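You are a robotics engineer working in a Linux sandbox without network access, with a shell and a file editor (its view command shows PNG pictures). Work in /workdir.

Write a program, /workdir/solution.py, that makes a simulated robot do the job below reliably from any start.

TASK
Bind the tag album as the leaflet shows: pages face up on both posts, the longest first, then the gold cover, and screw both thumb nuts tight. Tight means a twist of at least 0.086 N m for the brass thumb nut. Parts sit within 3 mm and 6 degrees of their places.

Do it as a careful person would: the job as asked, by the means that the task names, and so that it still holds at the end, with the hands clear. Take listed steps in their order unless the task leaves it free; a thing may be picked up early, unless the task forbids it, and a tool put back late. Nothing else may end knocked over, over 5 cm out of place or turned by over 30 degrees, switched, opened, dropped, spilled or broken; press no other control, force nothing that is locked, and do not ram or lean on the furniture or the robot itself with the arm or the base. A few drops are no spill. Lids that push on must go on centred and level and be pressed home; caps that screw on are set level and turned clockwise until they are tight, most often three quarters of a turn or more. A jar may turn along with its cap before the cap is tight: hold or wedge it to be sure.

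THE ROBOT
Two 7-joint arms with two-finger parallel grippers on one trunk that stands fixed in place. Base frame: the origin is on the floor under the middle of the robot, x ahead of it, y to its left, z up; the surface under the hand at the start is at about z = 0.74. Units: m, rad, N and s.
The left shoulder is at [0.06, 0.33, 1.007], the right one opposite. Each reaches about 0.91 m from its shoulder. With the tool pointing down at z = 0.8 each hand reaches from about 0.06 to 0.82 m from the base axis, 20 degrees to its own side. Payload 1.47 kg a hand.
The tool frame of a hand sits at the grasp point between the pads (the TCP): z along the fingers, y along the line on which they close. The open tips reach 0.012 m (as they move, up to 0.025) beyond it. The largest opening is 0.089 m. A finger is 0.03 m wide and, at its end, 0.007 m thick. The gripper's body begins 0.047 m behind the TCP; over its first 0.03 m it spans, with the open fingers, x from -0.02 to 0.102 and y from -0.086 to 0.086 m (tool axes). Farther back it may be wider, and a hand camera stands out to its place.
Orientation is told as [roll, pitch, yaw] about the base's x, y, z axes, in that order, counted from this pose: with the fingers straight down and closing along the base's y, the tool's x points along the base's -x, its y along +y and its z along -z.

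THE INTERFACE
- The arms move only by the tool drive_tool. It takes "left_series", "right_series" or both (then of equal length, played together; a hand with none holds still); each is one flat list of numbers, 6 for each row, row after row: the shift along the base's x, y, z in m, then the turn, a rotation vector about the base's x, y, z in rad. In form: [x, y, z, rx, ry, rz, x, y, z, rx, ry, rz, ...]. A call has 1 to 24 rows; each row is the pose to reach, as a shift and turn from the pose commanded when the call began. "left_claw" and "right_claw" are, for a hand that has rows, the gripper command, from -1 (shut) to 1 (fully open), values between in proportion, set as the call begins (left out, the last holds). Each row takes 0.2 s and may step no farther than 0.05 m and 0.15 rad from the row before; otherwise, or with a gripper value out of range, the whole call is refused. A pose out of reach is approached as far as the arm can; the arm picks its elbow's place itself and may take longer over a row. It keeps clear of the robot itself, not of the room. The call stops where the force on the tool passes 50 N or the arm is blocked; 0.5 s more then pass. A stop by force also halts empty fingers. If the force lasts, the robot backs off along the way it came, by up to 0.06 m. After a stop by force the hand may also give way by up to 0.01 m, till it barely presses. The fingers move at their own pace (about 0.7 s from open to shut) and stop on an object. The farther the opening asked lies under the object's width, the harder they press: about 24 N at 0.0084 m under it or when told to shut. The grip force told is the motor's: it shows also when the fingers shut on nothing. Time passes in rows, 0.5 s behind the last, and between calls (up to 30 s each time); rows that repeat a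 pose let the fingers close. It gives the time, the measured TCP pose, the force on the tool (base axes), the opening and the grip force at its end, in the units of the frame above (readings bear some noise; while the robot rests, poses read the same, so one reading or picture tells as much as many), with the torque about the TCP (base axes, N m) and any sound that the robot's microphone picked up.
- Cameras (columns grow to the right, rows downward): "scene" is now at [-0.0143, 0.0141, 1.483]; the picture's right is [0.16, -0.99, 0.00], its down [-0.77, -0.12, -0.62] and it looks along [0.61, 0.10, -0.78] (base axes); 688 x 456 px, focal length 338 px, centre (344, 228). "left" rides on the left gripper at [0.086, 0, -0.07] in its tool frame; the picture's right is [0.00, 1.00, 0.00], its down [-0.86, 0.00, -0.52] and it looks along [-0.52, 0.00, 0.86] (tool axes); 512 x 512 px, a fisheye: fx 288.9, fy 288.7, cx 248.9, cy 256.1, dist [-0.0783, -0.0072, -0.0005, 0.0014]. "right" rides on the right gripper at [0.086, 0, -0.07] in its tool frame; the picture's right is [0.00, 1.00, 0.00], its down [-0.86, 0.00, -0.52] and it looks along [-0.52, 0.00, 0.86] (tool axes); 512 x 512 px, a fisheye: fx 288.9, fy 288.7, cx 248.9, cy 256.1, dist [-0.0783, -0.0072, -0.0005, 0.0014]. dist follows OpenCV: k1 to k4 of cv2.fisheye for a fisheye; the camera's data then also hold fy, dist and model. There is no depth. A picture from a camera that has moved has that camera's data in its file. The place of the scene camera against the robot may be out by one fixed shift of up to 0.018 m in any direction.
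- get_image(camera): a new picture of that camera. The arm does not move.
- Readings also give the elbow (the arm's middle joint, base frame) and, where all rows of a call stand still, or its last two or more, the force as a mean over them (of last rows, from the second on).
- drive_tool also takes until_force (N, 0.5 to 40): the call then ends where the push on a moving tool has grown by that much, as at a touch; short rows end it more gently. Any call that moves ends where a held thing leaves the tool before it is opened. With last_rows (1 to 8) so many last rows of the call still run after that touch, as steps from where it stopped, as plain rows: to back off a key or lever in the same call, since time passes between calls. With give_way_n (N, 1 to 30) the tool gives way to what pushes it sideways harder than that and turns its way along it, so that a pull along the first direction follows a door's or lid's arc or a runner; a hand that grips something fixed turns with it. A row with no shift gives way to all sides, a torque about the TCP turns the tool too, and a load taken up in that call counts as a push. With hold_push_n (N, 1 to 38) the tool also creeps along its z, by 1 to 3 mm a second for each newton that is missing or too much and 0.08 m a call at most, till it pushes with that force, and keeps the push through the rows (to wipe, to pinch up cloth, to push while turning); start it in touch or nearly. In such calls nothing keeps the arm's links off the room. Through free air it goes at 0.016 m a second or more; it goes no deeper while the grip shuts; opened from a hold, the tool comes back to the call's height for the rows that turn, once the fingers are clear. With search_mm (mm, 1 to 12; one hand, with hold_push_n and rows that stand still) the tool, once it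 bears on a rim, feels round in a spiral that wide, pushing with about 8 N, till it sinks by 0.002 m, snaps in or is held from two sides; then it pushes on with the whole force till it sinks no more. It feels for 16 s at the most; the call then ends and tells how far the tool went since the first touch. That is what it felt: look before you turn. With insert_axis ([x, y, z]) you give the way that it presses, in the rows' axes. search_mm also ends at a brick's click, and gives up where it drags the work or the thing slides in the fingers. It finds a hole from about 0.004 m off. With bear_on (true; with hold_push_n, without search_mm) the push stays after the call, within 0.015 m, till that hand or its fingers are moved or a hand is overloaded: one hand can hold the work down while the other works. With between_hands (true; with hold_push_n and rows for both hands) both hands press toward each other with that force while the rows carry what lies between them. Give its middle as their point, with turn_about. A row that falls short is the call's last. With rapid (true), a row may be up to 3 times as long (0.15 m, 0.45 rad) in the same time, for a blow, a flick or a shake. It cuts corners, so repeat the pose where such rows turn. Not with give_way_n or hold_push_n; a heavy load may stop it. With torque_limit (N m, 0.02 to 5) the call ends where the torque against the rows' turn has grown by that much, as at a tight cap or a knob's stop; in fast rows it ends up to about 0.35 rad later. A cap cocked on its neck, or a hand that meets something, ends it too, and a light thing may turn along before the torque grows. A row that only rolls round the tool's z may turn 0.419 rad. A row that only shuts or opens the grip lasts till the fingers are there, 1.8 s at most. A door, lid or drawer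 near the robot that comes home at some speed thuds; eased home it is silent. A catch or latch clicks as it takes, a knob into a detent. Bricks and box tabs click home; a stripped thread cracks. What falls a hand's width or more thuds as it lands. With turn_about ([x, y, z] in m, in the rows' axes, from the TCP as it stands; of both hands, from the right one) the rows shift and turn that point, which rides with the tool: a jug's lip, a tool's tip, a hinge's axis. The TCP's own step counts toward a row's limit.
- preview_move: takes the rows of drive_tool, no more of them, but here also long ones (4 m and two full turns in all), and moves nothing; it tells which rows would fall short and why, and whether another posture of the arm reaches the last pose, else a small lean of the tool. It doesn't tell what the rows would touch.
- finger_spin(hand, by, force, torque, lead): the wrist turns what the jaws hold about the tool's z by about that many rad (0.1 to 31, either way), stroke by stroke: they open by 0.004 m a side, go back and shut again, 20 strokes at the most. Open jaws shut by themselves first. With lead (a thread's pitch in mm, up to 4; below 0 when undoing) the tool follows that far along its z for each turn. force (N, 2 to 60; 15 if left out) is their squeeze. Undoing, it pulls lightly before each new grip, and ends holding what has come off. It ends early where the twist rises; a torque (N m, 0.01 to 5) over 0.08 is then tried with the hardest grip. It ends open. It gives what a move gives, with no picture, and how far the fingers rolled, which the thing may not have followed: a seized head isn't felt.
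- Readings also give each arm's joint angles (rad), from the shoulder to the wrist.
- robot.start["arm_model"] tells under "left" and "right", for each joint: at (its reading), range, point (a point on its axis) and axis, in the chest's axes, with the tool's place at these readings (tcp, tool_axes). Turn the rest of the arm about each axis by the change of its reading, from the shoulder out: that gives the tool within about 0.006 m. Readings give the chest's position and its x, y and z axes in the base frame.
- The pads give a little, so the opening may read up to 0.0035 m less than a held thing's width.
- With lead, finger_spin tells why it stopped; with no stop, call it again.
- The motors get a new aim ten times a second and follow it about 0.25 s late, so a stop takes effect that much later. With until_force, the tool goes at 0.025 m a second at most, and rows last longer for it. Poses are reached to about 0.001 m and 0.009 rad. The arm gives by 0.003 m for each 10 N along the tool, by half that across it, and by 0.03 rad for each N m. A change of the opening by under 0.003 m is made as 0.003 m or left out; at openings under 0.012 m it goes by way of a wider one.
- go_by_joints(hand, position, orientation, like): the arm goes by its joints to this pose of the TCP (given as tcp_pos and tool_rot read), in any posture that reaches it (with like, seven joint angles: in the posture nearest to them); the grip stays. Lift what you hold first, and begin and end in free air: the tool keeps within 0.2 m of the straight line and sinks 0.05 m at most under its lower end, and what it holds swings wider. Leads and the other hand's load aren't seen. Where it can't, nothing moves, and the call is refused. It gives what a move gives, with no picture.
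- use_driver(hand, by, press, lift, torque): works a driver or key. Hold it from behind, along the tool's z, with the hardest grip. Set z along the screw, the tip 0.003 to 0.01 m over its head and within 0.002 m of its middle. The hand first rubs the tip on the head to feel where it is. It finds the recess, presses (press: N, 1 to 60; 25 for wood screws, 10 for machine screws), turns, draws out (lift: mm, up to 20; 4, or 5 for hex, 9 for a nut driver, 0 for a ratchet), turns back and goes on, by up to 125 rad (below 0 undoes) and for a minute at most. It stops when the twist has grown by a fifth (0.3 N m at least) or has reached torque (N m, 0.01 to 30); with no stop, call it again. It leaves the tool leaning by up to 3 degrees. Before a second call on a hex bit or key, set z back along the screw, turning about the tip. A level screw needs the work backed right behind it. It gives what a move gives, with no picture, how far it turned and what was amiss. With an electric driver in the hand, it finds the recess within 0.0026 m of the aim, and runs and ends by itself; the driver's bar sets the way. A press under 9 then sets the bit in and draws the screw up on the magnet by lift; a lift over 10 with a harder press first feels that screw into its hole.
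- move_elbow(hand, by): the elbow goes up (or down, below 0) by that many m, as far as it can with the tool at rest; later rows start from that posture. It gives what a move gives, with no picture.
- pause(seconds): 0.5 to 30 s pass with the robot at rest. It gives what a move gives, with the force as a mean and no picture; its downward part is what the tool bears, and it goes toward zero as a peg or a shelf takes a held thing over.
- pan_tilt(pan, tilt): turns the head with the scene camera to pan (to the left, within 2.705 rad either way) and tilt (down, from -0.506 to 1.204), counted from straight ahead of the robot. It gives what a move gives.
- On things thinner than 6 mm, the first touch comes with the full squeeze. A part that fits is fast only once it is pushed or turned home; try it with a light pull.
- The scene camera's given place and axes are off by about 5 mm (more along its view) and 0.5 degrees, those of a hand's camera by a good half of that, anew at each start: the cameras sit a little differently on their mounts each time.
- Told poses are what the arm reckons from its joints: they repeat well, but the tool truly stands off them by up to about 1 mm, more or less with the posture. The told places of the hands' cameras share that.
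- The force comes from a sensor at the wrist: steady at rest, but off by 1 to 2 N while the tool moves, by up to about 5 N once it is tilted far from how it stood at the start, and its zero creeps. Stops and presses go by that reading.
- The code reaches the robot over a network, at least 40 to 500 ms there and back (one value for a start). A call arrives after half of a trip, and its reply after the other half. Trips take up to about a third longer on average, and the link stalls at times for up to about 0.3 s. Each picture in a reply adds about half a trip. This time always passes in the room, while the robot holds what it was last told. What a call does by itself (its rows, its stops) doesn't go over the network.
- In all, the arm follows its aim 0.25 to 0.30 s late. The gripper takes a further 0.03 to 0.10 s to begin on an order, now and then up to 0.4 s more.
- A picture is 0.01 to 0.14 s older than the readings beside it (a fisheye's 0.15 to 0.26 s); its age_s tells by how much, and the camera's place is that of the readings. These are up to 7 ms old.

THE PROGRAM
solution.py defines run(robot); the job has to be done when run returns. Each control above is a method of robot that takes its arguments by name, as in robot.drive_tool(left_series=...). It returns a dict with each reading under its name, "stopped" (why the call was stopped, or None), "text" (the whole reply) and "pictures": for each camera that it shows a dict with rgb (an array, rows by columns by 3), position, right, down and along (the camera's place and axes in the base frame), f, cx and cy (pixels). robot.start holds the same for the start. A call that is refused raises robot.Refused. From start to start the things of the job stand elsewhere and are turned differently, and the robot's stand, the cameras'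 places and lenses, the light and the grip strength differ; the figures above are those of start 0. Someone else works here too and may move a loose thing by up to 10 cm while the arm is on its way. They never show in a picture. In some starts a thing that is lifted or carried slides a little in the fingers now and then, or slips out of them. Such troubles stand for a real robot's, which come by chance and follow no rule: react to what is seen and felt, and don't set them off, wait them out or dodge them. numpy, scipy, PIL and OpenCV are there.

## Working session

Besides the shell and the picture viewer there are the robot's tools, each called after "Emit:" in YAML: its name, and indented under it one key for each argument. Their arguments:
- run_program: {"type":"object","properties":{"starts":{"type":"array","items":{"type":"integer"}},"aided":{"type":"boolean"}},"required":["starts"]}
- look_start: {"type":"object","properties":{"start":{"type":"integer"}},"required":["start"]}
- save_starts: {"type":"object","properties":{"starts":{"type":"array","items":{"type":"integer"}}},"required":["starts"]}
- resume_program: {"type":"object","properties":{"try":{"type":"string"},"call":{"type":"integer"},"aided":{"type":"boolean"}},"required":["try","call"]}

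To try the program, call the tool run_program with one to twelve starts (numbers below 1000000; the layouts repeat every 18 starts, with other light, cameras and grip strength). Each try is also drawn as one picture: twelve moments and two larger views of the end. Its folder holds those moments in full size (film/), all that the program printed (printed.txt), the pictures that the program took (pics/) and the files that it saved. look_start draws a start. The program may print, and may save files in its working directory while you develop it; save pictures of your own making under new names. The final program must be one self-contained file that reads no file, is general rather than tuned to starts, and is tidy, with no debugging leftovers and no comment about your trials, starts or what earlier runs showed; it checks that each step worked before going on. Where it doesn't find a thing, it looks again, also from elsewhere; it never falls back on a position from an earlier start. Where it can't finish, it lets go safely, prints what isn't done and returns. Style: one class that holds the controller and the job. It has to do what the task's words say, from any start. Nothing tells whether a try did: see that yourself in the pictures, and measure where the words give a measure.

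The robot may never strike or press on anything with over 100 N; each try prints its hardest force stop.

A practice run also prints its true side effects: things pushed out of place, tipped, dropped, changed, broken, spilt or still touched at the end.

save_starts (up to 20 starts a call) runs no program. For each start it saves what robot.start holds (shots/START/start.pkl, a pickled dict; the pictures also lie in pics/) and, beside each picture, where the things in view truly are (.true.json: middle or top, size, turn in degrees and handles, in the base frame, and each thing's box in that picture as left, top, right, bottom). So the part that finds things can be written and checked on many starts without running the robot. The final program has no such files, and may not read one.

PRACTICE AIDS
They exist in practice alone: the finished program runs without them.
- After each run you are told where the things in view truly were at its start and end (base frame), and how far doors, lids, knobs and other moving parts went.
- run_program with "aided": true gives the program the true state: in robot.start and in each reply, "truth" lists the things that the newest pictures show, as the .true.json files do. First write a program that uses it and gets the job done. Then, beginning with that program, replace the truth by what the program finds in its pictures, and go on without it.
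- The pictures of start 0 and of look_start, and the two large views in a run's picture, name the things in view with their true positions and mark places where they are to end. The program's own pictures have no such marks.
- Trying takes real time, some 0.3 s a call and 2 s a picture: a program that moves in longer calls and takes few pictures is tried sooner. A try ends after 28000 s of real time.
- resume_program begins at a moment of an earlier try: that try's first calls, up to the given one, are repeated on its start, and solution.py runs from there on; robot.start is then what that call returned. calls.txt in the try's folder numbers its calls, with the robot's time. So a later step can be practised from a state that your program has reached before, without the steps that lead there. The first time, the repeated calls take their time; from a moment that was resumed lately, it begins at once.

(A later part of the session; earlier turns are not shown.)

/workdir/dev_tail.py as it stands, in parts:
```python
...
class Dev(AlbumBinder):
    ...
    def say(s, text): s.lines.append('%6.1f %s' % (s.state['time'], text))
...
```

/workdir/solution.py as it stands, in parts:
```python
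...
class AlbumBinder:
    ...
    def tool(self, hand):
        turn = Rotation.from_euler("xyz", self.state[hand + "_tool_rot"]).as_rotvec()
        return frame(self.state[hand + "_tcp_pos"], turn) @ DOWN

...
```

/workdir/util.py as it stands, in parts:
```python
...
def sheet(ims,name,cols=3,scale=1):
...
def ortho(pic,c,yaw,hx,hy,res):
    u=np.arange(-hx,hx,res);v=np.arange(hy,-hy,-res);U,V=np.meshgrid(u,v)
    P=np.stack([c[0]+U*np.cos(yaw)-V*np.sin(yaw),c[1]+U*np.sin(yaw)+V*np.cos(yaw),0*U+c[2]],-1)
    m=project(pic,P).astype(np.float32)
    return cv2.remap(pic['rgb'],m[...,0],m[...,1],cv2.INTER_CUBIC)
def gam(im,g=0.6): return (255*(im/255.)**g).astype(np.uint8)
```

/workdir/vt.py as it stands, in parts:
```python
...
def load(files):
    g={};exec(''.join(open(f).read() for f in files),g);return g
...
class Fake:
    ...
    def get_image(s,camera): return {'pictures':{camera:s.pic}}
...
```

View /workdir/runs/045_start173/film.png

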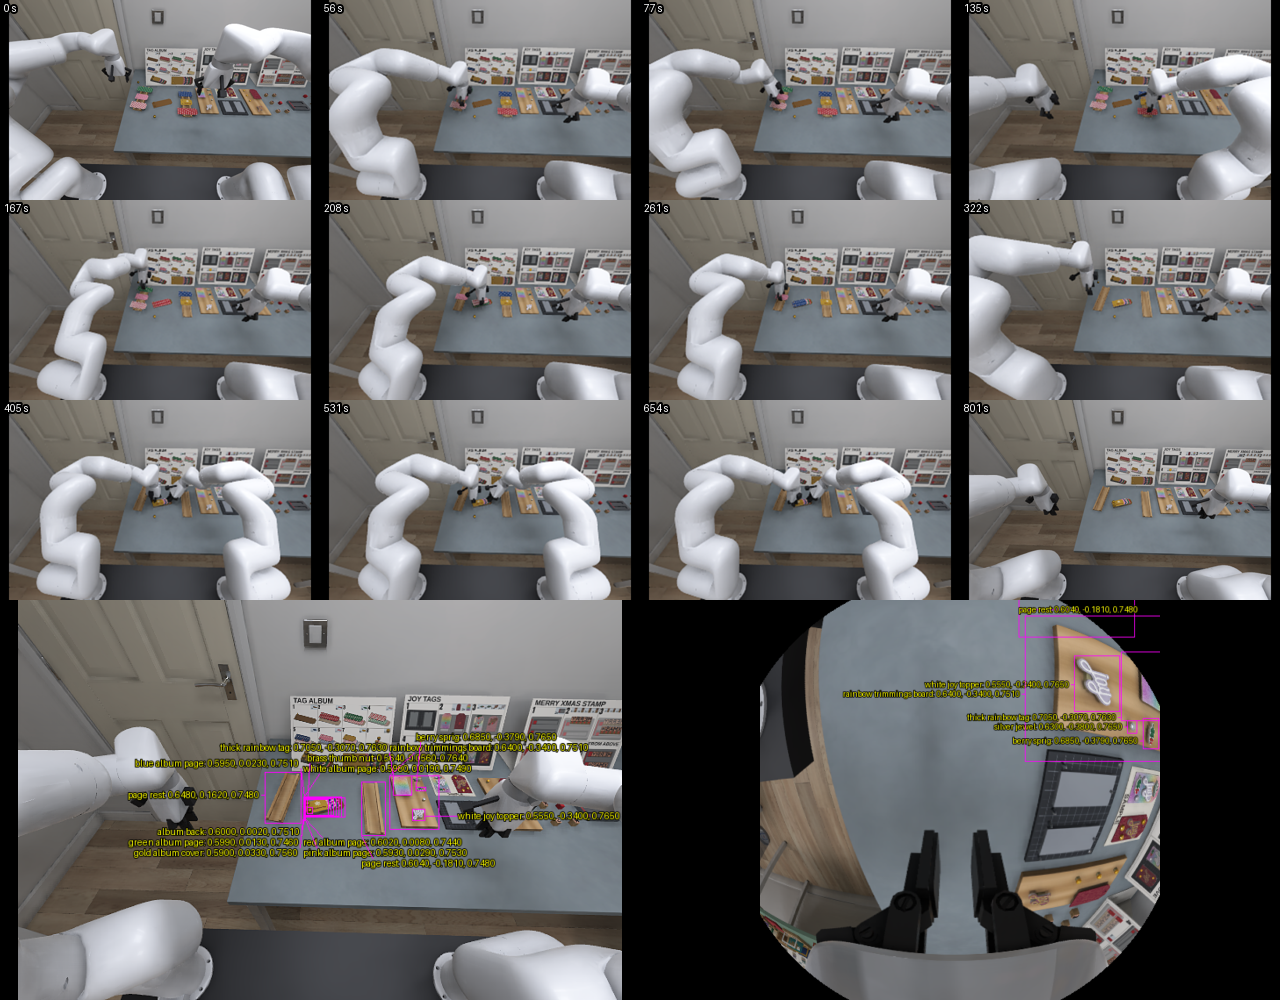

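```bash
cd /workdir && for s in 163 166 170 171 174; do echo "== $s"; cat runs/045_start$s/printed.txt; ls runs/045_start$s/pics | grep png | wc -l; wc -l runs/045_start$s/calls.txt; done; head -20 runs/045_start163/calls.txt | cut -c1-200
```

```text
== 163
Setback: the grasp missed.
A thumb nut is tight, at 0.23 N m.
A thumb nut is tight, at 0.15 N m.
60
492 runs/045_start163/calls.txt
== 166
Setback: the grasp missed.
A thumb nut is tight, at 0.18 N m.
A thumb nut is tight, at 0.19 N m.
58
480 runs/045_start166/calls.txt
== 170
Setback: the grasp missed.
A thumb nut is tight, at 0.17 N m.
A thumb nut is tight, at 0.13 N m.
59
500 runs/045_start170/calls.txt
== 171
A thumb nut is tight, at 0.18 N m.
Setback: the grasp missed.
A thumb nut is tight, at 0.16 N m.
60
498 runs/045_start171/calls.txt
== 174
A thumb nut is tight, at 0.19 N m.
Setback: the grasp missed.
A thumb nut is tight, at 0.16 N m.
58
478 runs/045_start174/calls.txt
1 0.8 s drive_tool
2 2.8 s go_by_joints
3 3.6 s drive_tool
4 8.9 s go_by_joints
5 11.8 s drive_tool
6 12.8 s pause
7 12.9 s get_image
8 15.8 s drive_tool
9 19.3 s drive_tool
10 20.4 s pause
11 20.4 s get_image
12 22.8 s drive_tool
13 23.9 s pause
14 23.9 s get_image
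15 49.9 s drive_tool
16 51.0 s pause
17 51.1 s get_image
18 54.6 s drive_tool
19 55.6 s pause
20 55.7 s get_image
```

```bash
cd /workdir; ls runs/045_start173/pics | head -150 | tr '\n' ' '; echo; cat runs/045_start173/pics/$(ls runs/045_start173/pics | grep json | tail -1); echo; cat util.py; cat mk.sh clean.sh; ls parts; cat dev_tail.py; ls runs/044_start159
```

```text
000_left.json 000_left.png 000_right.json 000_right.png 000_scene.json 000_scene.png 008_right.json 008_right.png 013_left.json 013_left.png 017_left.json 017_left.png 021_left.json 021_left.png 025_left.json 025_left.png 028_left.json 028_left.png 032_left.json 032_left.png 037_left.json 037_left.png 040_left.json 040_left.png 045_right.json 045_right.png 049_right.json 049_right.png 053_right.json 053_right.png 056_right.json 056_right.png 060_right.json 060_right.png 063_right.json 063_right.png 067_right.json 067_right.png 076_right.json 076_right.png 081_right.json 081_right.png 086_right.json 086_right.png 091_left.json 091_left.png 100_left.json 100_left.png 105_left.json 105_left.png 109_left.json 109_left.png 112_left.json 112_left.png 121_left.json 121_left.png 126_left.json 126_left.png 130_left.json 130_left.png 135_right.json 135_right.png 144_right.json 144_right.png 148_right.json 148_right.png 153_right.json 153_right.png 157_left.json 157_left.png 166_left.json 166_left.png 170_left.json 170_left.png 175_left.json 175_left.png 179_right.json 179_right.png 188_right.json 188_right.png 192_right.json 192_right.png 197_right.json 197_right.png 200_right.json 200_right.png 204_left.json 204_left.png 208_left.json 208_left.png 211_left.json 211_left.png 225_left.json 225_left.png 230_left.json 230_left.png 233_left.json 233_left.png 339_right.json 339_right.png 343_left.json 343_left.png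 347_left.json 347_left.png 350_left.json 350_left.png 355_left.json 355_left.png 358_left.json 358_left.png 
{"position": [0.5189, 0.0938, 0.8803], "right": [0.9469, 0.3215, 0.0029], "down": [0.2737, -0.8107, 0.5175], "along": [0.1687, -0.4892, -0.8557], "f": 288.9, "cx": 248.9, "cy": 256.1, "fy": 288.7, "dist": [-0.0783, -0.0072, -0.0005, 0.0014], "model": "fisheye", "age_s": 0.203}
import json,pickle,numpy as np
def truth(i):
    out={}
    for c in ['scene','left','right']:
        for t in json.load(open(f'shots/{i}/pics/000_{c}.true.json'))['things']:
            out[(t['name'],tuple(t['centre']))]=t
    return list(out.values())
def start(i): return pickle.load(open(f'shots/{i}/start.pkl','rb'))
import cv2
def sheet(ims,name,cols=3,scale=1):
    ims=[cv2.resize(i,None,fx=scale,fy=scale,interpolation=cv2.INTER_CUBIC if scale>1 else cv2.INTER_AREA) if scale!=1 else i for i in ims]
    H=max(i.shape[0] for i in ims);W=max(i.shape[1] for i in ims)
    rows=(len(ims)+cols-1)//cols
    o=np.zeros((rows*H,cols*W,3),np.uint8)
    for k,i in enumerate(ims):
        if i.ndim==2:i=np.dstack([i]*3)
        o[k//cols*H:k//cols*H+i.shape[0],k%cols*W:k%cols*W+i.shape[1]]=np.clip(i,0,255)
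    cv2.imwrite(f'my/{name}.png',o[...,::-1])
def project(pic,P):
    R=np.array([pic['right'],pic['down'],pic['along']]);q=(P-np.array(pic['position']))@R.T
    if 'dist' not in pic:
        return np.stack([pic['cx']+pic['f']*q[...,0]/q[...,2],pic['cy']+pic['f']*q[...,1]/q[...,2]],-1)
    r=np.hypot(q[...,0],q[...,1])+1e-12;t=np.arctan2(r,q[...,2]);k=pic['dist']
    td=t*(1+k[0]*t**2+k[1]*t**4+k[2]*t**6+k[3]*t**8)
    return np.stack([pic['cx']+pic['f']*td*q[...,0]/r,pic['cy']+pic['fy']*td*q[...,1]/r],-1)
def ortho(pic,c,yaw,hx,hy,res):
    u=np.arange(-hx,hx,res);v=np.arange(hy,-hy,-res);U,V=np.meshgrid(u,v)
    P=np.stack([c[0]+U*np.cos(yaw)-V*np.sin(yaw),c[1]+U*np.sin(yaw)+V*np.cos(yaw),0*U+c[2]],-1)
    m=project(pic,P).astype(np.float32)
    return cv2.remap(pic['rgb'],m[...,0],m[...,1],cv2.INTER_CUBIC)
def gam(im,g=0.6): return (255*(im/255.)**g).astype(np.uint8)
#!/bin/sh
cat parts/p*.py dev_tail.py > solution.py && python3 -m py_compile solution.py && wc -l solution.py
#!/bin/sh
cat parts/p*.py | grep -v 'self\.trace(' > solution.py && python3 -m py_compile solution.py && wc -l solution.py
p1_head.py
p2_motion.py
p3_vision.py
p4_job.py


import pickle, traceback
class Dev(AlbumBinder):
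    def __init__(s, robot):
        s.log, s.lines, s.truth = [], [], None
        super().__init__(robot)
    def say(s, text): s.lines.append('%6.1f %s' % (s.state['time'], text))
    def trace(s, tag, a=None, b=None):
        h = s.load.hand if s.load else 'left'
        if b is not None:
            d = inv(b) @ a; t = '%s mm %s deg' % (np.round(d[:3, 3]*1e3, 2), np.round(np.degrees(turn_of(d)), 1))
        elif np.ndim(a): t = str(np.round(np.ravel(a)*1e3, 2))
        else: t = str(a if isinstance(a, str) or a is None else round(a, 2))
        st = s.state
        s.say('%s %s | F%s Tz%.2f w%.4f g%.0f %s' % (tag, t, st[h+'_contact_force'], st[h+'_wrist_torque'][2], st[h+'_width'], st[h+'_grasp_force'], (st['stopped'] or '')[:60]))
    def drive(s, hand, poses, opening=None, **o):
        r = super().drive(hand, poses, opening, **o)
        g = inv(poses[-1]) @ s.tool(hand)
        if (r and 'torque_limit' not in o) or (not r and norm(g[:3, 3]) > .002 and s.state[hand+'_contact_force'][2] < 3):
            s.say('   drive %s gap %s %s F%s %s' % (hand, np.round(g[:3, 3]*1e3, 1), o, s.state[hand+'_contact_force'], r))
        return r
    def look(s, hand):
        v = super().look(hand)
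        tag = '/'.join(f.name for f in traceback.extract_stack()[-3:-1])
        s.log.append(dict(tag=tag, cam=hand, pic=dict(v.lens), st={k: x for k, x in s.state.items() if k != 'pictures'}, mount=dict(s.mount), table=dict(s.table), balance=dict(s.balance), top=LEAVES.index(s.top), places=dict(s.places)))
        return v
    def note(s, thing, *a):
        r = super().note(thing, *a); P = s.places.get(thing.name)
        s.say('#%d note %s %s' % (len(s.log)-1, thing.name, r and (np.round(P[:3, 3], 4), np.round(np.degrees([yaw_of(P), np.arccos(min(1,P[2, 2]))]), 1))))
        return r
    def calibrate(s, hand, n):
        super().calibrate(hand, n); s.trace('mount %s table %.4f' % (hand, s.table[hand]), s.mount[hand], CAMERA_MOUNT)
    def take(s, thing, plan, *a):
        s.say('take %s %s%s x%.3f lean %.2f' % (thing.name, plan.hand, ' '+getattr(plan,'use',''), norm(plan.grip[:2,3]), np.arccos(min(1,-plan.grip[2, 2])))); super().take(thing, plan, *a); s.trace('took')
    def drag_free(s, v, p):
        a = s.tool(v.hand); super().drag_free(v, p); s.say('DRAG %s -> %s F%s' % (np.round(p, 3), np.round(s.tool(v.hand)[:3, 3], 3), s.force(v.hand)))
    def take_posture(s, h):
        q = s.state[h+'_joint angles']
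        try: super().take_posture(h)
        except s.robot.Refused as e: s.say('POSTURE refused %s' % e); raise
        if s.state['time'] > 60: s.say('POSTURE %s %s -> %s' % (h, np.round(q, 1), np.round(s.state[h+'_joint angles'], 1)))
    def persist(s, step):
        def wrapped(n):
            try: return step(n)
            except Exception as e: s.say('#%d SETBACK %s' % (len(s.log)-1, e if isinstance(e, RuntimeError) else 'ODD '+traceback.format_exc())); raise
        return super().persist(wrapped)
def run(robot):
    d = Dev(robot)
    try: d.run()
    finally:
        pickle.dump(d.log, open('log.pkl', 'wb')); open('trace.txt', 'w').write('\n'.join(d.lines)+'\n')
calls.txt
film
film.png
log.pkl
pics
printed.txt
solution.py
trace.txt
```

```bash
cd /workdir && cat exp.py fresh.py; echo ------; cat e15.py; echo -----; cat summ.py; echo ----; cat show.py
```

```text
"""usage: exp.py run_folder log_index body.py  -> solution.py resuming with the binder's state of that look"""
import sys,pickle,glob
L=pickle.load(open(sys.argv[1]+'/log.pkl','rb'));l=L[int(sys.argv[2])];print(l['tag'],l['st']['time'])
st={k:{a:(b.tolist() if hasattr(b,'tolist') else b) for a,b in l[k].items()} for k in('mount','table','balance','places')}
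src=''.join(open(f).read() for f in sorted(glob.glob('parts/p*.py'))+['dev_tail.py'])
src+=f'''
ST={st!r}
def run(robot):
    s=Dev(robot)
    for k,v in ST.items(): setattr(s,k,{{a:(np.array(b,np.float32 if k=='balance' else float) if isinstance(b,list) else b) for a,b in v.items()}})
    s.top=LEAVES[{l['top']}]
    try: body(s)
    finally:
        pickle.dump(s.log, open('log.pkl', 'wb')); open('trace.txt', 'w').write('\\n'.join(s.lines)+'\\n')
def tru(s,cam,*keys):
    r=s.robot.get_image(camera=cam);T=r['truth'];T=T['things'] if isinstance(T,dict) else T
    s.say('   truth '+' | '.join('%s %s %s %s'%(t['name'][:10],t['centre'],t.get('yaw'),t.get('tilt')) for t in T if any(k in t['name'] for k in keys)));return T
'''+open(sys.argv[3]).read()
open('solution.py','w').write(src);compile(src,'s','exec')
"""usage: fresh.py body.py -> solution.py running body(s) from the start"""
import sys,glob
src=''.join(open(f).read() for f in sorted(glob.glob('parts/p*.py'))+['dev_tail.py'])
src+='''
def run(robot):
    s=Dev(robot)
    try: body(s)
    finally:
        pickle.dump(s.log, open('log.pkl', 'wb')); open('trace.txt', 'w').write('\\n'.join(s.lines)+'\\n')
def tru(s,cam,*keys):
    r=s.robot.get_image(camera=cam);T=r['truth'];T=T['things'] if isinstance(T,dict) else T
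    s.say('   truth '+' | '.join('%s %s %s tilt %s'%(t['name'][:10],t['centre'],t.get('yaw'),t.get('tilt')) for t in T if any(k in t['name'] for k in keys)));return [t for t in T if any(k in t['name'] for k in keys)]
'''+open(sys.argv[1]).read()
open('solution.py','w').write(src);compile(src,'s','exec')
------
def body(s):
    s.load=Record(hand='left',width=.018,home=None,tries=0)
    grip=s.nut_grip();axis=level(s.tool('left')@inv(grip));a=0
    def rep(tag):
        t=s.state['left_wrist_torque'][2];s.state=s.robot.pause(seconds=.5)
        T=s.robot.get_image(camera='left')['truth'];T=T['things'] if isinstance(T,dict) else T
        n=min((t for t in T if 'nut' in t['name']),key=lambda t:norm(t['centre'][:2]-axis[:2,3]))
        print('%s a%.2f Tz%.2f then %.2f w%.4f nut %s back %s'%(tag,a,t,s.state['left_wrist_torque'][2],s.state['left_width'],n['yaw'],[t['yaw'] for t in T if 'album' in t['name']][:2]))
    rep('start')
    for k in range(6):
        a+=s.swing(axis@frame(turn=(0,0,a)),grip,-.13,step=.1);rep('turn')
    s.set_fingers('left',.024);rep('open')
-----
import sys,glob,re
for r in sorted(glob.glob(f'runs/{sys.argv[1]}_*'),key=lambda r:int(r.split('start')[1])):
    try:L=open(r+'/trace.txt').read().splitlines()
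    except: print(r,'no trace');continue
    out=[];n=0
    for i,l in enumerate(L):
        b=l[7:].split(' | ')[0]
        if b.startswith('take'): out.append('| '+b.split()[1]+':'+b.split()[3][0]+('' if b.endswith('0.00') else b[-5:]))
        elif b.startswith('lowered'): out.append('%.0f'%float(re.findall(r'-?\d+\.\d*',b)[2]))
        elif b.startswith('slid'):
            v=[abs(float(x)) for x in re.findall(r'-?\d+\.\d*(?:e[-+]\d+)?',b)]
            if max(v[:3])>1.5 or max(v[3:])>2: out.append('<'+re.sub(' +',' ',b)+'>')
        elif b.startswith('nut carried'):
            v=[float(x) for x in re.findall(r'-?\d+\.\d*',b)];out.append('c(q%.2f s%.2f %.1f %.1f)'%tuple(v[:4]))
        elif b.startswith('nut set'): out.append('set%.1f'%float(re.findall(r'-?\d+\.\d*',b)[2]))
        elif b.startswith('pushes'): v=[float(x) for x in re.findall(r'-?\d+\.\d*',b)];out.append('p%.1f'%(v[0]-v[1]))
        elif b.startswith('stroke') and ('stopped' in l or i+1==len(L) or not('stroke' in L[i+1] or 'trim' in L[i+1])): out.append(b[7:]+re.search(r'Tz\S+',l)[0]+re.search(r' g\d+',l)[0][1:]+('!' if 'stopped' in l else ''))
        elif b.startswith('twists'): out.append('T'+','.join('%d'%round(100*float(x)) for x in re.findall(r'-?\d+\.\d*',b)))
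        elif 'SETBACK' in b: out.append('\n    **'+l[:7].strip()+' '+b[:110]+'**')
        elif 'note' in b and b.endswith('False'): out.append('[%s lost]'%' '.join(b.split()[0:3:2]))
    print(r[5:],'t=%s'%L[-1][:7].strip(),' '.join(out))
----
from vt import *
ims=[]
for a in sys.argv[1:]:
    r,i=a.split('#');l=pickle.load(open(f'runs/{r}/log.pkl','rb'))[int(i)];ims.append(gam(l['pic']['rgb'][20:420,56:456],.75))
sheet(ims,'show',3)
```

```bash
cd /workdir && cat > t37.py <<'E'
import sys,json,glob,cv2,numpy as np
from util import *
run=sys.argv[1];c=[float(x) for x in sys.argv[2].split(',')];yaw=np.radians(float(sys.argv[3]))
ims=[]
for n in sys.argv[4:]:
    f=glob.glob(f'runs/{run}/pics/{int(n):03d}_*.png')[0];p=json.load(open(f[:-3]+'json'));p['rgb']=cv2.imread(f)[...,::-1].copy()
    im=gam(ortho(p,c,yaw,.095,.045,.0003),.7).copy();cv2.putText(im,f.split('/')[-1],(5,20),0,.6,(255,255,0),2);ims.append(im)
sheet(ims,'o',2)
E
python3 t37.py 045_start173 0.600,0.002,0.7435 -69 86 109 130 153 175 197 233 358
```

```text
(no output)
```

View /workdir/my/o.png

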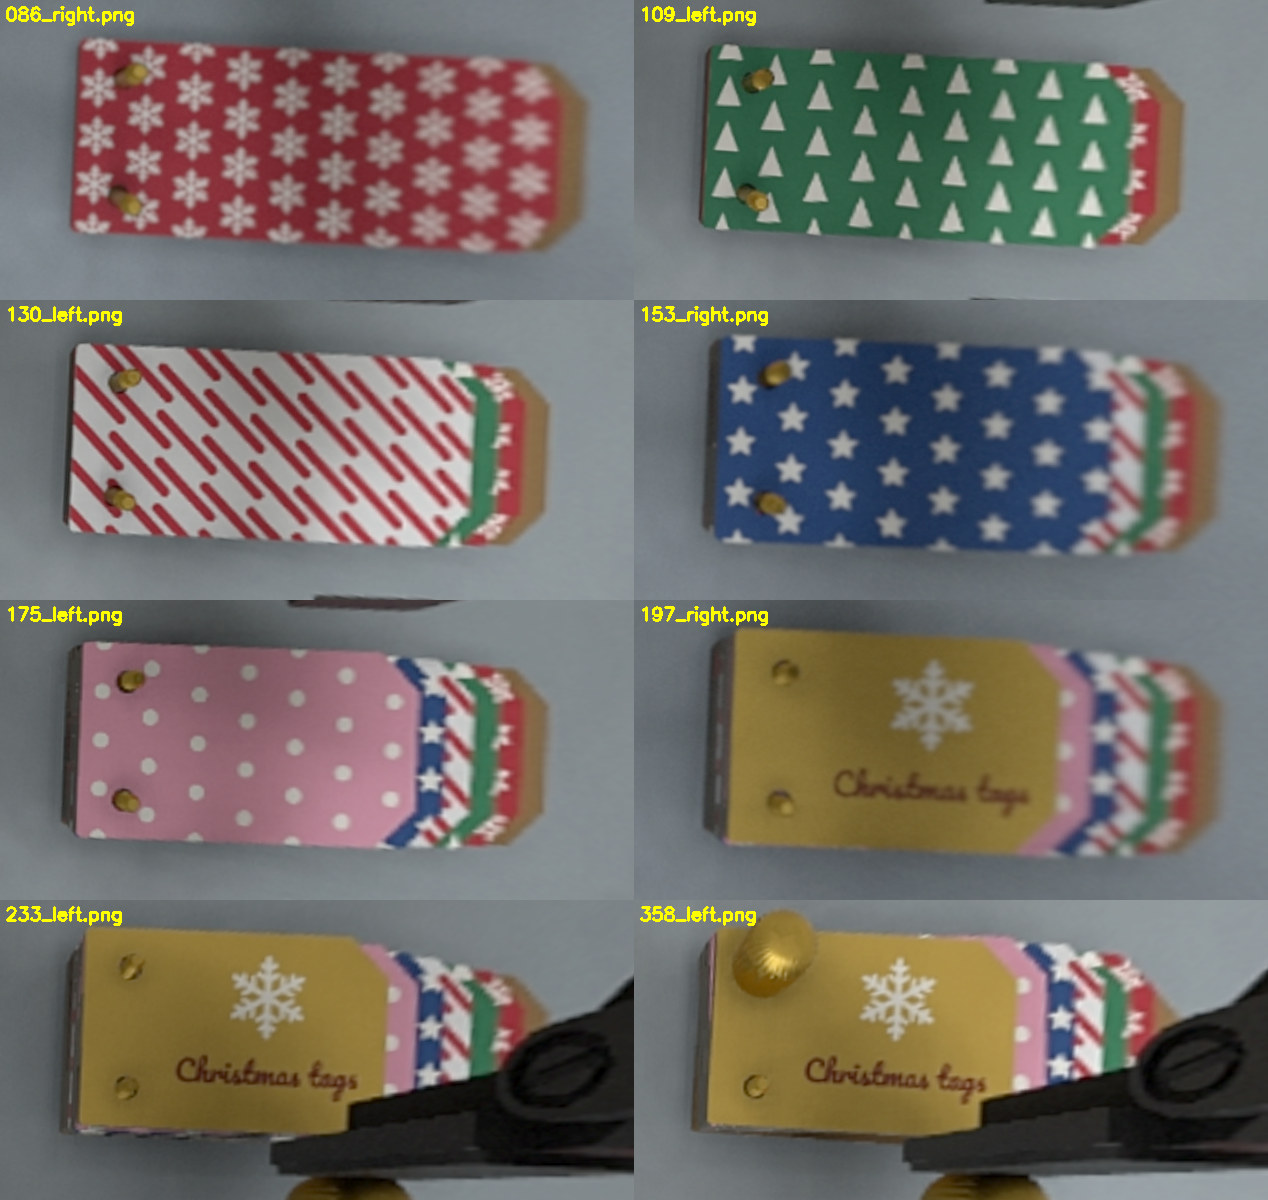

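```bash
cd /workdir && md5sum solution.py final_v1.py; cat vt.py; sed -n 228,345p runs/045_start173/calls.txt | awk '{printf "%s:%s:%s ", $1,$2,substr($4,1,5)}'; echo; grep -n "nut\|stroke\|trim\|push\|twist\|hold" runs/044_start159/trace.txt | cut -c1-170 | head -70
```

```text
f0ab11b9a8cbbca62b93da2891608254  solution.py
f0ab11b9a8cbbca62b93da2891608254  final_v1.py
from util import *
import glob,time,sys
np.set_printoptions(precision=2,suppress=True,linewidth=200)
def load(files):
    g={};exec(''.join(open(f).read() for f in files),g);return g
G=load(sorted(glob.glob('parts/p*.py')));globals().update({k:v for k,v in G.items() if not k.startswith('__')})
class Fake:
    def __init__(s,i): s.start=start(i%18)
    def pause(s,seconds): return s.st
    def get_image(s,camera): return {'pictures':{camera:s.pic}}
def binder(i): return AlbumBinder(Fake(i))
def view(b,l): b.robot.pic=l['pic'];b.robot.st=l['st'];[setattr(b,k,dict(l[k])) for k in('mount','table','balance','places') if k in l];b.top=LEAVES[l.get('top',0)];return b.look(l['cam'])
KEY=['album back','red album','green album','white album','blue album','pink album','gold album']
def tpose(T,k):
    t=[t for t in T if KEY[k] in t['name']][0]
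    z=t['centre'][2]+.0012 if k else .7425
    if k and abs(z-.7582)<.0005:z=.7584
    return frame((*t['centre'][:2],z),(0,0,np.radians(t['yaw'])))@frame((MARGIN-LEAVES[k].length/2,0,0))
def err(P,Q,k):
    m=frame((LEAVES[k].length/2-MARGIN,0,0));d=inv(Q@m)@P@m;return np.r_[d[:3,3]*1e3,np.degrees(turn_of(d))]
def draw(b,v,fits,sc=2):
    im=cv2.resize(gam(np.clip(v.rgb,0,255),.75),None,fx=sc,fy=sc,interpolation=cv2.INTER_CUBIC)
    for leaf,f in fits:
        if f is None: continue
        a=np.linspace(0,6.28,16);H=np.vstack([np.c_[.003*np.cos(a),s*.017+.003*np.sin(a),0*a] for s in(-1,1)])
        for p in b.project(v,carry(f.pose,np.vstack([b.leaf_shape(leaf).rim.reshape(-1,3)[::2],H]))): cv2.circle(im,tuple(int(round(x)) for x in (p+.5)*sc-.5),0,(0,255,255),-1)
        for p,m in zip(f.edges.pixels.mean(1),b.misfit(f.edges,f.pose)): cv2.circle(im,tuple(int(round(x)) for x in (p+.5)*sc-.5),2,(0,255,0) if abs(m)<1 else (255,0,255),-1)
    return im
228:426.6:drive 229:428.9:drive 230:430.1:drive 231:432.6:drive 232:433.9:drive 233:436.7:drive 234:437.9:drive 235:440.2:drive 236:441.5:drive 237:443.8:drive 238:445.5:drive 239:447.8:drive 240:449.1:drive 241:451.3:drive 242:452.4:drive 243:454.9:drive 244:456.6:drive 245:458.9:drive 246:460.2:drive 247:462.6:drive 248:464.1:drive 249:466.4:drive 250:467.7:drive 251:470.1:drive 252:471.4:drive 253:473.7:drive 254:475.0:drive 255:477.4:drive 256:478.7:drive 257:481.0:drive 258:482.2:drive 259:484.5:drive 260:486.4:drive 261:489.0:drive 262:490.3:drive 263:492.7:drive 264:494.0:drive 265:496.7:drive 266:498.0:drive 267:500.2:drive 268:501.6:drive 269:503.8:drive 270:504.9:drive 271:507.2:drive 272:508.5:drive 273:510.8:drive 274:512.0:drive 275:514.3:drive 276:515.6:drive 277:517.8:drive 278:519.1:drive 279:521.1:drive 280:522.4:drive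 281:523.5:drive 282:524.6:drive 283:525.7:drive 284:526.8:drive 285:527.8:drive 286:528.9:drive 287:529.8:drive 288:530.7:drive 289:531.6:drive 290:532.5:drive 291:533.3:drive 292:534.2:drive 293:535.1:drive 294:536.0:drive 295:536.9:drive 296:538.2:drive 297:539.2:drive 298:542.7:drive 299:546.2:drive 300:547.4:pause 301:547.5:get_i 302:550.5:drive 303:554.1:drive 304:555.3:pause 305:555.5:get_i 306:557.8:drive 307:559.0:pause 308:559.2:get_i 309:564.7:drive 310:565.8:pause 311:566.0:get_i 312:568.7:drive 313:570.5:drive 314:572.0:drive 315:573.2:pause 316:573.4:get_i 317:575.3:drive 318:576.5:pause 319:576.7:get_i 320:578.9:drive 321:582.3:drive 322:586.3:drive 323:589.4:drive 324:590.5:drive 325:591.5:drive 326:592.6:drive 327:593.7:drive 328:594.8:drive 329:595.9:drive 330:597.4:drive 331:598.9:drive 332:600.3:drive 333:602.6:drive 334:603.9:drive 335:605.6:drive 336:606.9:drive 337:608.5:drive 338:610.2:drive 339:612.2:drive 340:613.5:drive 341:615.1:drive 342:616.4:drive 343:618.3:drive 344:619.5:drive 345:621.2:drive 
51: 328.1 #41 note thumb nut (array([ 0.6202, -0.0616,  0.7401]), array([0., 0.]))
52: 338.8 #42 note thumb nut (array([ 0.6192, -0.0628,  0.7402]), array([0., 0.]))
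53: 338.8 take thumb nut left screw x0.000 lean 0.00
55: 352.0 nut carried q0.94 s0.61 [ 0.99  0.   -5.  ] mm [0. 0. 0.] deg | F[-0.1, -0.4, -0.7] Tz0.00 w0.0178 g28 
57: 358.6 nut set [-0.01  0.61 -2.56] mm [-0.  -0.1 -0.1] deg | F[0.0, -0.6, -0.1] Tz0.00 w0.0178 g28 stopped in row 14 (left hand): the force on the tool changed
59: 376.1 pushes [ 1.96 -2.65 -0.97] | F[-0.4, -0.9, -0.8] Tz0.00 w0.0178 g28 
60: 378.4 stroke 2.15 | F[0.8, 2.4, -1.4] Tz0.01 w0.0178 g28 
61: 386.1 stroke 4.31 | F[0.7, 2.0, -0.8] Tz0.01 w0.0175 g29 
62: 394.2 stroke 6.47 | F[-0.1, -0.8, -0.5] Tz-0.01 w0.0178 g28 
63: 402.0 stroke 8.62 | F[0.2, -0.6, -0.6] Tz0.01 w0.0175 g27 
64: 409.9 stroke 10.77 | F[0.0, -0.2, -0.6] Tz-0.02 w0.0178 g28 
65: 417.4 stroke 12.93 | F[-0.6, 0.0, -0.9] Tz-0.02 w0.0175 g28 
66: 425.3 stroke 15.08 | F[-0.1, -1.8, -1.1] Tz0.01 w0.0175 g27 
67: 432.9 stroke 17.23 | F[-0.6, 1.2, -0.8] Tz-0.01 w0.0178 g28 
68: 440.5 stroke 19.39 | F[-0.6, -1.3, -0.9] Tz0.01 w0.0178 g28 
69: 448.0 stroke 21.54 | F[-2.3, -0.1, -0.4] Tz-0.02 w0.0178 g28 
70: 455.6 stroke 23.7 | F[-0.3, -0.6, -1.0] Tz-0.01 w0.0175 g28 
71: 463.1 stroke 25.85 | F[0.1, -0.4, -1.1] Tz-0.02 w0.0178 g28 
72: 470.6 stroke 28.01 | F[-0.2, -0.5, -1.1] Tz-0.01 w0.0175 g28 
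73: 480.5 stroke 30.15 | F[-1.3, -0.8, -1.6] Tz-0.02 w0.0178 g28 
74: 489.1 stroke 32.31 | F[0.1, -0.4, -0.7] Tz-0.02 w0.0175 g29 
75: 496.4 stroke 33.82 | F[-0.8, -1.0, -0.9] Tz-0.08 w0.0175 g28 stopped in row 7 (left hand): the torque grew by the amount 
76: 514.8 twists [0.17 0.1  0.08 0.1  0.08 0.16 0.18 0.17 0.18] | F[-0.3, -0.8, -1.3] Tz0.18 w0.0175 g28 
77: 537.4 #47 note thumb nut (array([0.6358, 0.0079, 0.7401]), array([0., 0.]))
78: 545.6 #48 note thumb nut (array([0.6353, 0.0068, 0.7402]), array([0., 0.]))
79: 545.6 take thumb nut left screw x0.000 lean 0.00
83: 580.4 #52 note thumb nut (array([ 0.6877, -0.0374,  0.7401]), array([0., 0.]))
84: 591.8 #53 note thumb nut (array([ 0.6858, -0.0381,  0.7401]), array([126.1,   0. ]))
85: 591.8 take thumb nut right shift x0.006 lean 0.00
87: 618.1 #54 note thumb nut (array([0.4828, 0.0176, 0.7402]), array([126.1,   0. ]))
88: 618.1 take thumb nut left tip x0.006 lean 0.00
91: 642.7 #55 note thumb nut (array([0.4533, 0.0087, 0.7402]), array([0., 0.]))
92: 642.7 take thumb nut left tip x0.007 lean 0.00
94: 665.0 #56 note thumb nut (array([0.4484, 0.0024, 0.7402]), array([40.1,  0. ]))
95: 665.0 take thumb nut left tip x0.006 lean 0.00
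97: 687.0 #57 note thumb nut (array([0.4496, 0.0047, 0.7402]), array([0., 0.]))
98: 687.0 take thumb nut left screw x0.000 lean 0.00
100: 698.4 nut carried q0.94 s0.59 [ 2.    0.01 -2.  ] mm [-0. -0.  0.] deg | F[-1.1, -0.3, -0.7] Tz0.00 w0.0175 g28 
101: 704.5 nut set [ 0.67 -0.24 -3.31] mm [ 0.3  0.1 -0.2] deg | F[-2.0, -0.4, 1.3] Tz0.00 w0.0178 g28 
103: 720.6 pushes [ 2.   -2.78 -1.13] | F[-0.7, -1.0, -0.8] Tz-0.01 w0.0178 g28 
105: 723.0 stroke 2.15 | F[-0.7, 3.1, -1.1] Tz0.01 w0.0178 g28 
106: 729.4 stroke 3.3 | F[-0.8, 2.0, -0.4] Tz0.01 w0.0178 g28 
107: 735.8 stroke 4.45 | F[-0.9, -0.3, -0.8] Tz-0.03 w0.0178 g28 
108: 742.1 stroke 5.61 | F[-0.4, 0.1, -0.8] Tz-0.02 w0.0178 g28 
109: 748.5 stroke 6.77 | F[-2.3, 0.0, -0.5] Tz-0.02 w0.0175 g28 
110: 764.4 stroke 7.92 | F[-0.8, -1.1, -0.7] Tz-0.02 w0.0175 g28 
111: 770.8 stroke 9.07 | F[-2.9, -0.6, -0.6] Tz-0.03 w0.0175 g27 
112: 777.3 stroke 10.23 | F[-2.6, 0.3, -0.8] Tz0.00 w0.0175 g28 
113: 783.6 stroke 11.38 | F[-0.5, -0.4, -0.6] Tz-0.02 w0.0178 g28 
114: 790.0 stroke 12.53 | F[-0.8, -0.1, -0.6] Tz-0.03 w0.0175 g28 
115: 796.4 stroke 13.69 | F[-0.7, -0.3, -0.7] Tz-0.02 w0.0178 g28 
116: 802.9 stroke 14.84 | F[-0.2, -2.8, -0.7] Tz-0.02 w0.0178 g28 
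117: 809.5 stroke 15.99 | F[-2.4, -0.2, -0.5] Tz-0.02 w0.0178 g28 
118: 815.8 stroke 17.15 | F[-0.6, -0.2, -0.4] Tz-0.02 w0.0178 g28 
119: 822.1 stroke 18.31 | F[-2.5, 0.4, -0.5] Tz-0.02 w0.0178 g28 
120: 828.5 stroke 19.47 | F[-3.2, 0.2, -0.6] Tz-0.03 w0.0175 g27 
121: 835.0 stroke 20.63 | F[-0.9, -0.7, -0.7] Tz-0.02 w0.0178 g27 
122: 841.3 stroke 21.78 | F[-1.2, -1.1, -0.7] Tz-0.02 w0.0175 g28 
123: 847.7 stroke 22.93 | F[-0.8, -1.3, -0.9] Tz-0.03 w0.0175 g28 
124: 854.0 stroke 24.08 | F[-0.8, -0.7, -0.8] Tz-0.03 w0.0175 g28 
125: 860.4 stroke 25.24 | F[-1.1, -0.7, -1.0] Tz-0.02 w0.0175 g28 
126: 866.8 stroke 26.39 | F[-0.6, -0.3, -0.9] Tz-0.01 w0.0178 g29 
127: 873.2 stroke 27.55 | F[-2.7, -0.4, -1.0] Tz-0.02 w0.0175 g28 
128: 879.5 stroke 28.71 | F[-1.0, -0.7, -0.8] Tz-0.02 w0.0178 g28 
129: 885.9 stroke 29.87 | F[-2.9, 0.2, -0.9] Tz-0.03 w0.0178 g28 
130: 892.2 stroke 31.02 | F[-1.0, 0.0, 0.6] Tz-0.03 w0.0178 g27 
131: 898.6 stroke 32.18 | F[-2.5, 0.0, -1.0] Tz-0.03 w0.0178 g28 
132: 905.0 stroke 33.34 | F[-0.9, -0.5, -1.0] Tz-0.03 w0.0178 g28 
133: 911.4 stroke 34.21 | F[-1.7, -0.7, -1.0] Tz-0.09 w0.0178 g28 stopped in row 5 (left hand): the torque grew by the amount 
134: 929.3 twists [0.14 0.17 0.17 0.2  0.17 0.09 0.08 0.14 0.11] | F[-0.9, -0.4, -1.2] Tz0.09 w0.0178 g28 
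```

```bash
cd /workdir && grep -n "def set_nut" parts/p4_job.py && sed -n '/def set_nut/,/def get_ready/p' parts/p4_job.py | grep -n "trace" 
```

```text
287:    def set_nut(self, side, grip):
9:        self.trace("nut carried q%.2f s%.2f" % (nut.quality, nut.score), nut.pose, view.tool @ inv(grip))
14:        self.trace("nut set", self.tool("left") @ inv(grip), tip)
23:        self.trace("pushes", np.array(pushes) / 1000)
72:            self.trace("stroke", nut.turned)
85:        self.trace("twists", np.array(twists) / 1000)
```

```bash
cd /workdir && for s in 163 166 170 171 174; do echo "== $s"; ls runs/045_start$s/pics | grep png | sed 's/.png//; s/_left/L/; s/_right/R/' | tail -n +19 | tr '\n' ' '; echo; done
cat > e16.py <<'E'
def body(s):
    import types
    def stack(tag):
        r=s.robot.get_image(camera='right');T=r['truth'];T=T['things'] if isinstance(T,dict) else T
        o=[]
        for k in ('album back','red album','green album','white album','gold album'):
            t=[t for t in T if k in t['name']]
            o.append('%s %d,%d y%s'%(k[:3],round(t[0]['centre'][0]*1e3),round(t[0]['centre'][1]*1e3),t[0].get('yaw')) if t else '-')
        s.log.append(dict(tag='stack '+tag,cam='right',pic=dict(r['pictures']['right']),st={k:x for k,x in s.state.items() if k!='pictures'},mount=dict(s.mount),table=dict(s.table),balance=dict(s.balance),top=6,places=dict(s.places)))
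        s.say('#%d STACK %s %s | R %s F%s'%(len(s.log)-1,tag,' | '.join(o),np.round(s.tool('right')[:3,3]*1e3,1),s.state['right_contact_force']))
    hold,tight,trace,caught=s.hold_album,s.tighten,s.trace,s.is_caught
    n=[0]
    def h():
        p=hold();stack('held');return p
    def c():
        p=caught();stack('caught');return p
    def t(nut,press):
        stack('before tighten');r=tight(nut,press);stack('after tighten');return r
    def tr(tag,*a):
        trace(tag,*a)
        if tag=='stroke':
            n[0]+=1
            if n[0]%4==0 or a[0]>29: stack('stroke %.1f'%a[0])
    s.hold_album,s.tighten,s.trace,s.is_caught=h,t,tr,c
    s.run()
E
python3 fresh.py e16.py
```

```text
== 163
066R 075R 080R 085R 090L 099L 104L 108L 111L 120L 125L 129L 134R 137R 146R 151R 155R 160L 168L 173L 177L 182R 190R 195R 199R 202R 207L 210L 213L 223R 228L 231L 234L 240L 243L 349R 353L 356L 360R 372L 377L 381L 
== 166
067R 076R 081R 086R 091L 100L 105L 109L 112L 121L 126L 130L 135R 144R 148R 153R 157L 166L 171L 175L 180R 188R 193R 197R 200R 205L 208L 211L 221R 226L 229L 232L 238L 241L 347R 351L 354L 357L 363L 366L 
== 170
067R 077R 082R 087R 092L 102L 107L 111L 114L 124L 129L 133L 138R 148R 152R 157R 161L 171L 175L 180L 184R 194R 198R 203R 206R 210L 214L 217L 227R 231L 235L 238L 243L 247L 353R 358L 361L 364L 375L 380L 383L 
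== 171
069R 078R 083R 088R 093L 102L 107L 111L 114L 124L 128L 133L 137R 146R 151R 155R 160L 168L 173L 177L 182R 191R 195R 199R 202R 207L 210L 215R 227L 232L 236L 340R 344L 347L 351R 360R 364L 367L 372R 383L 389L 392L 
== 174
069R 078R 083R 088R 093L 102L 107L 111L 114L 124L 128L 133L 137R 146R 151R 155R 160L 169L 173L 177L 182R 190R 195R 199R 202R 207L 210L 213L 219L 222L 329R 334L 337L 340L 350R 354L 357L 360L 366L 369L 
```

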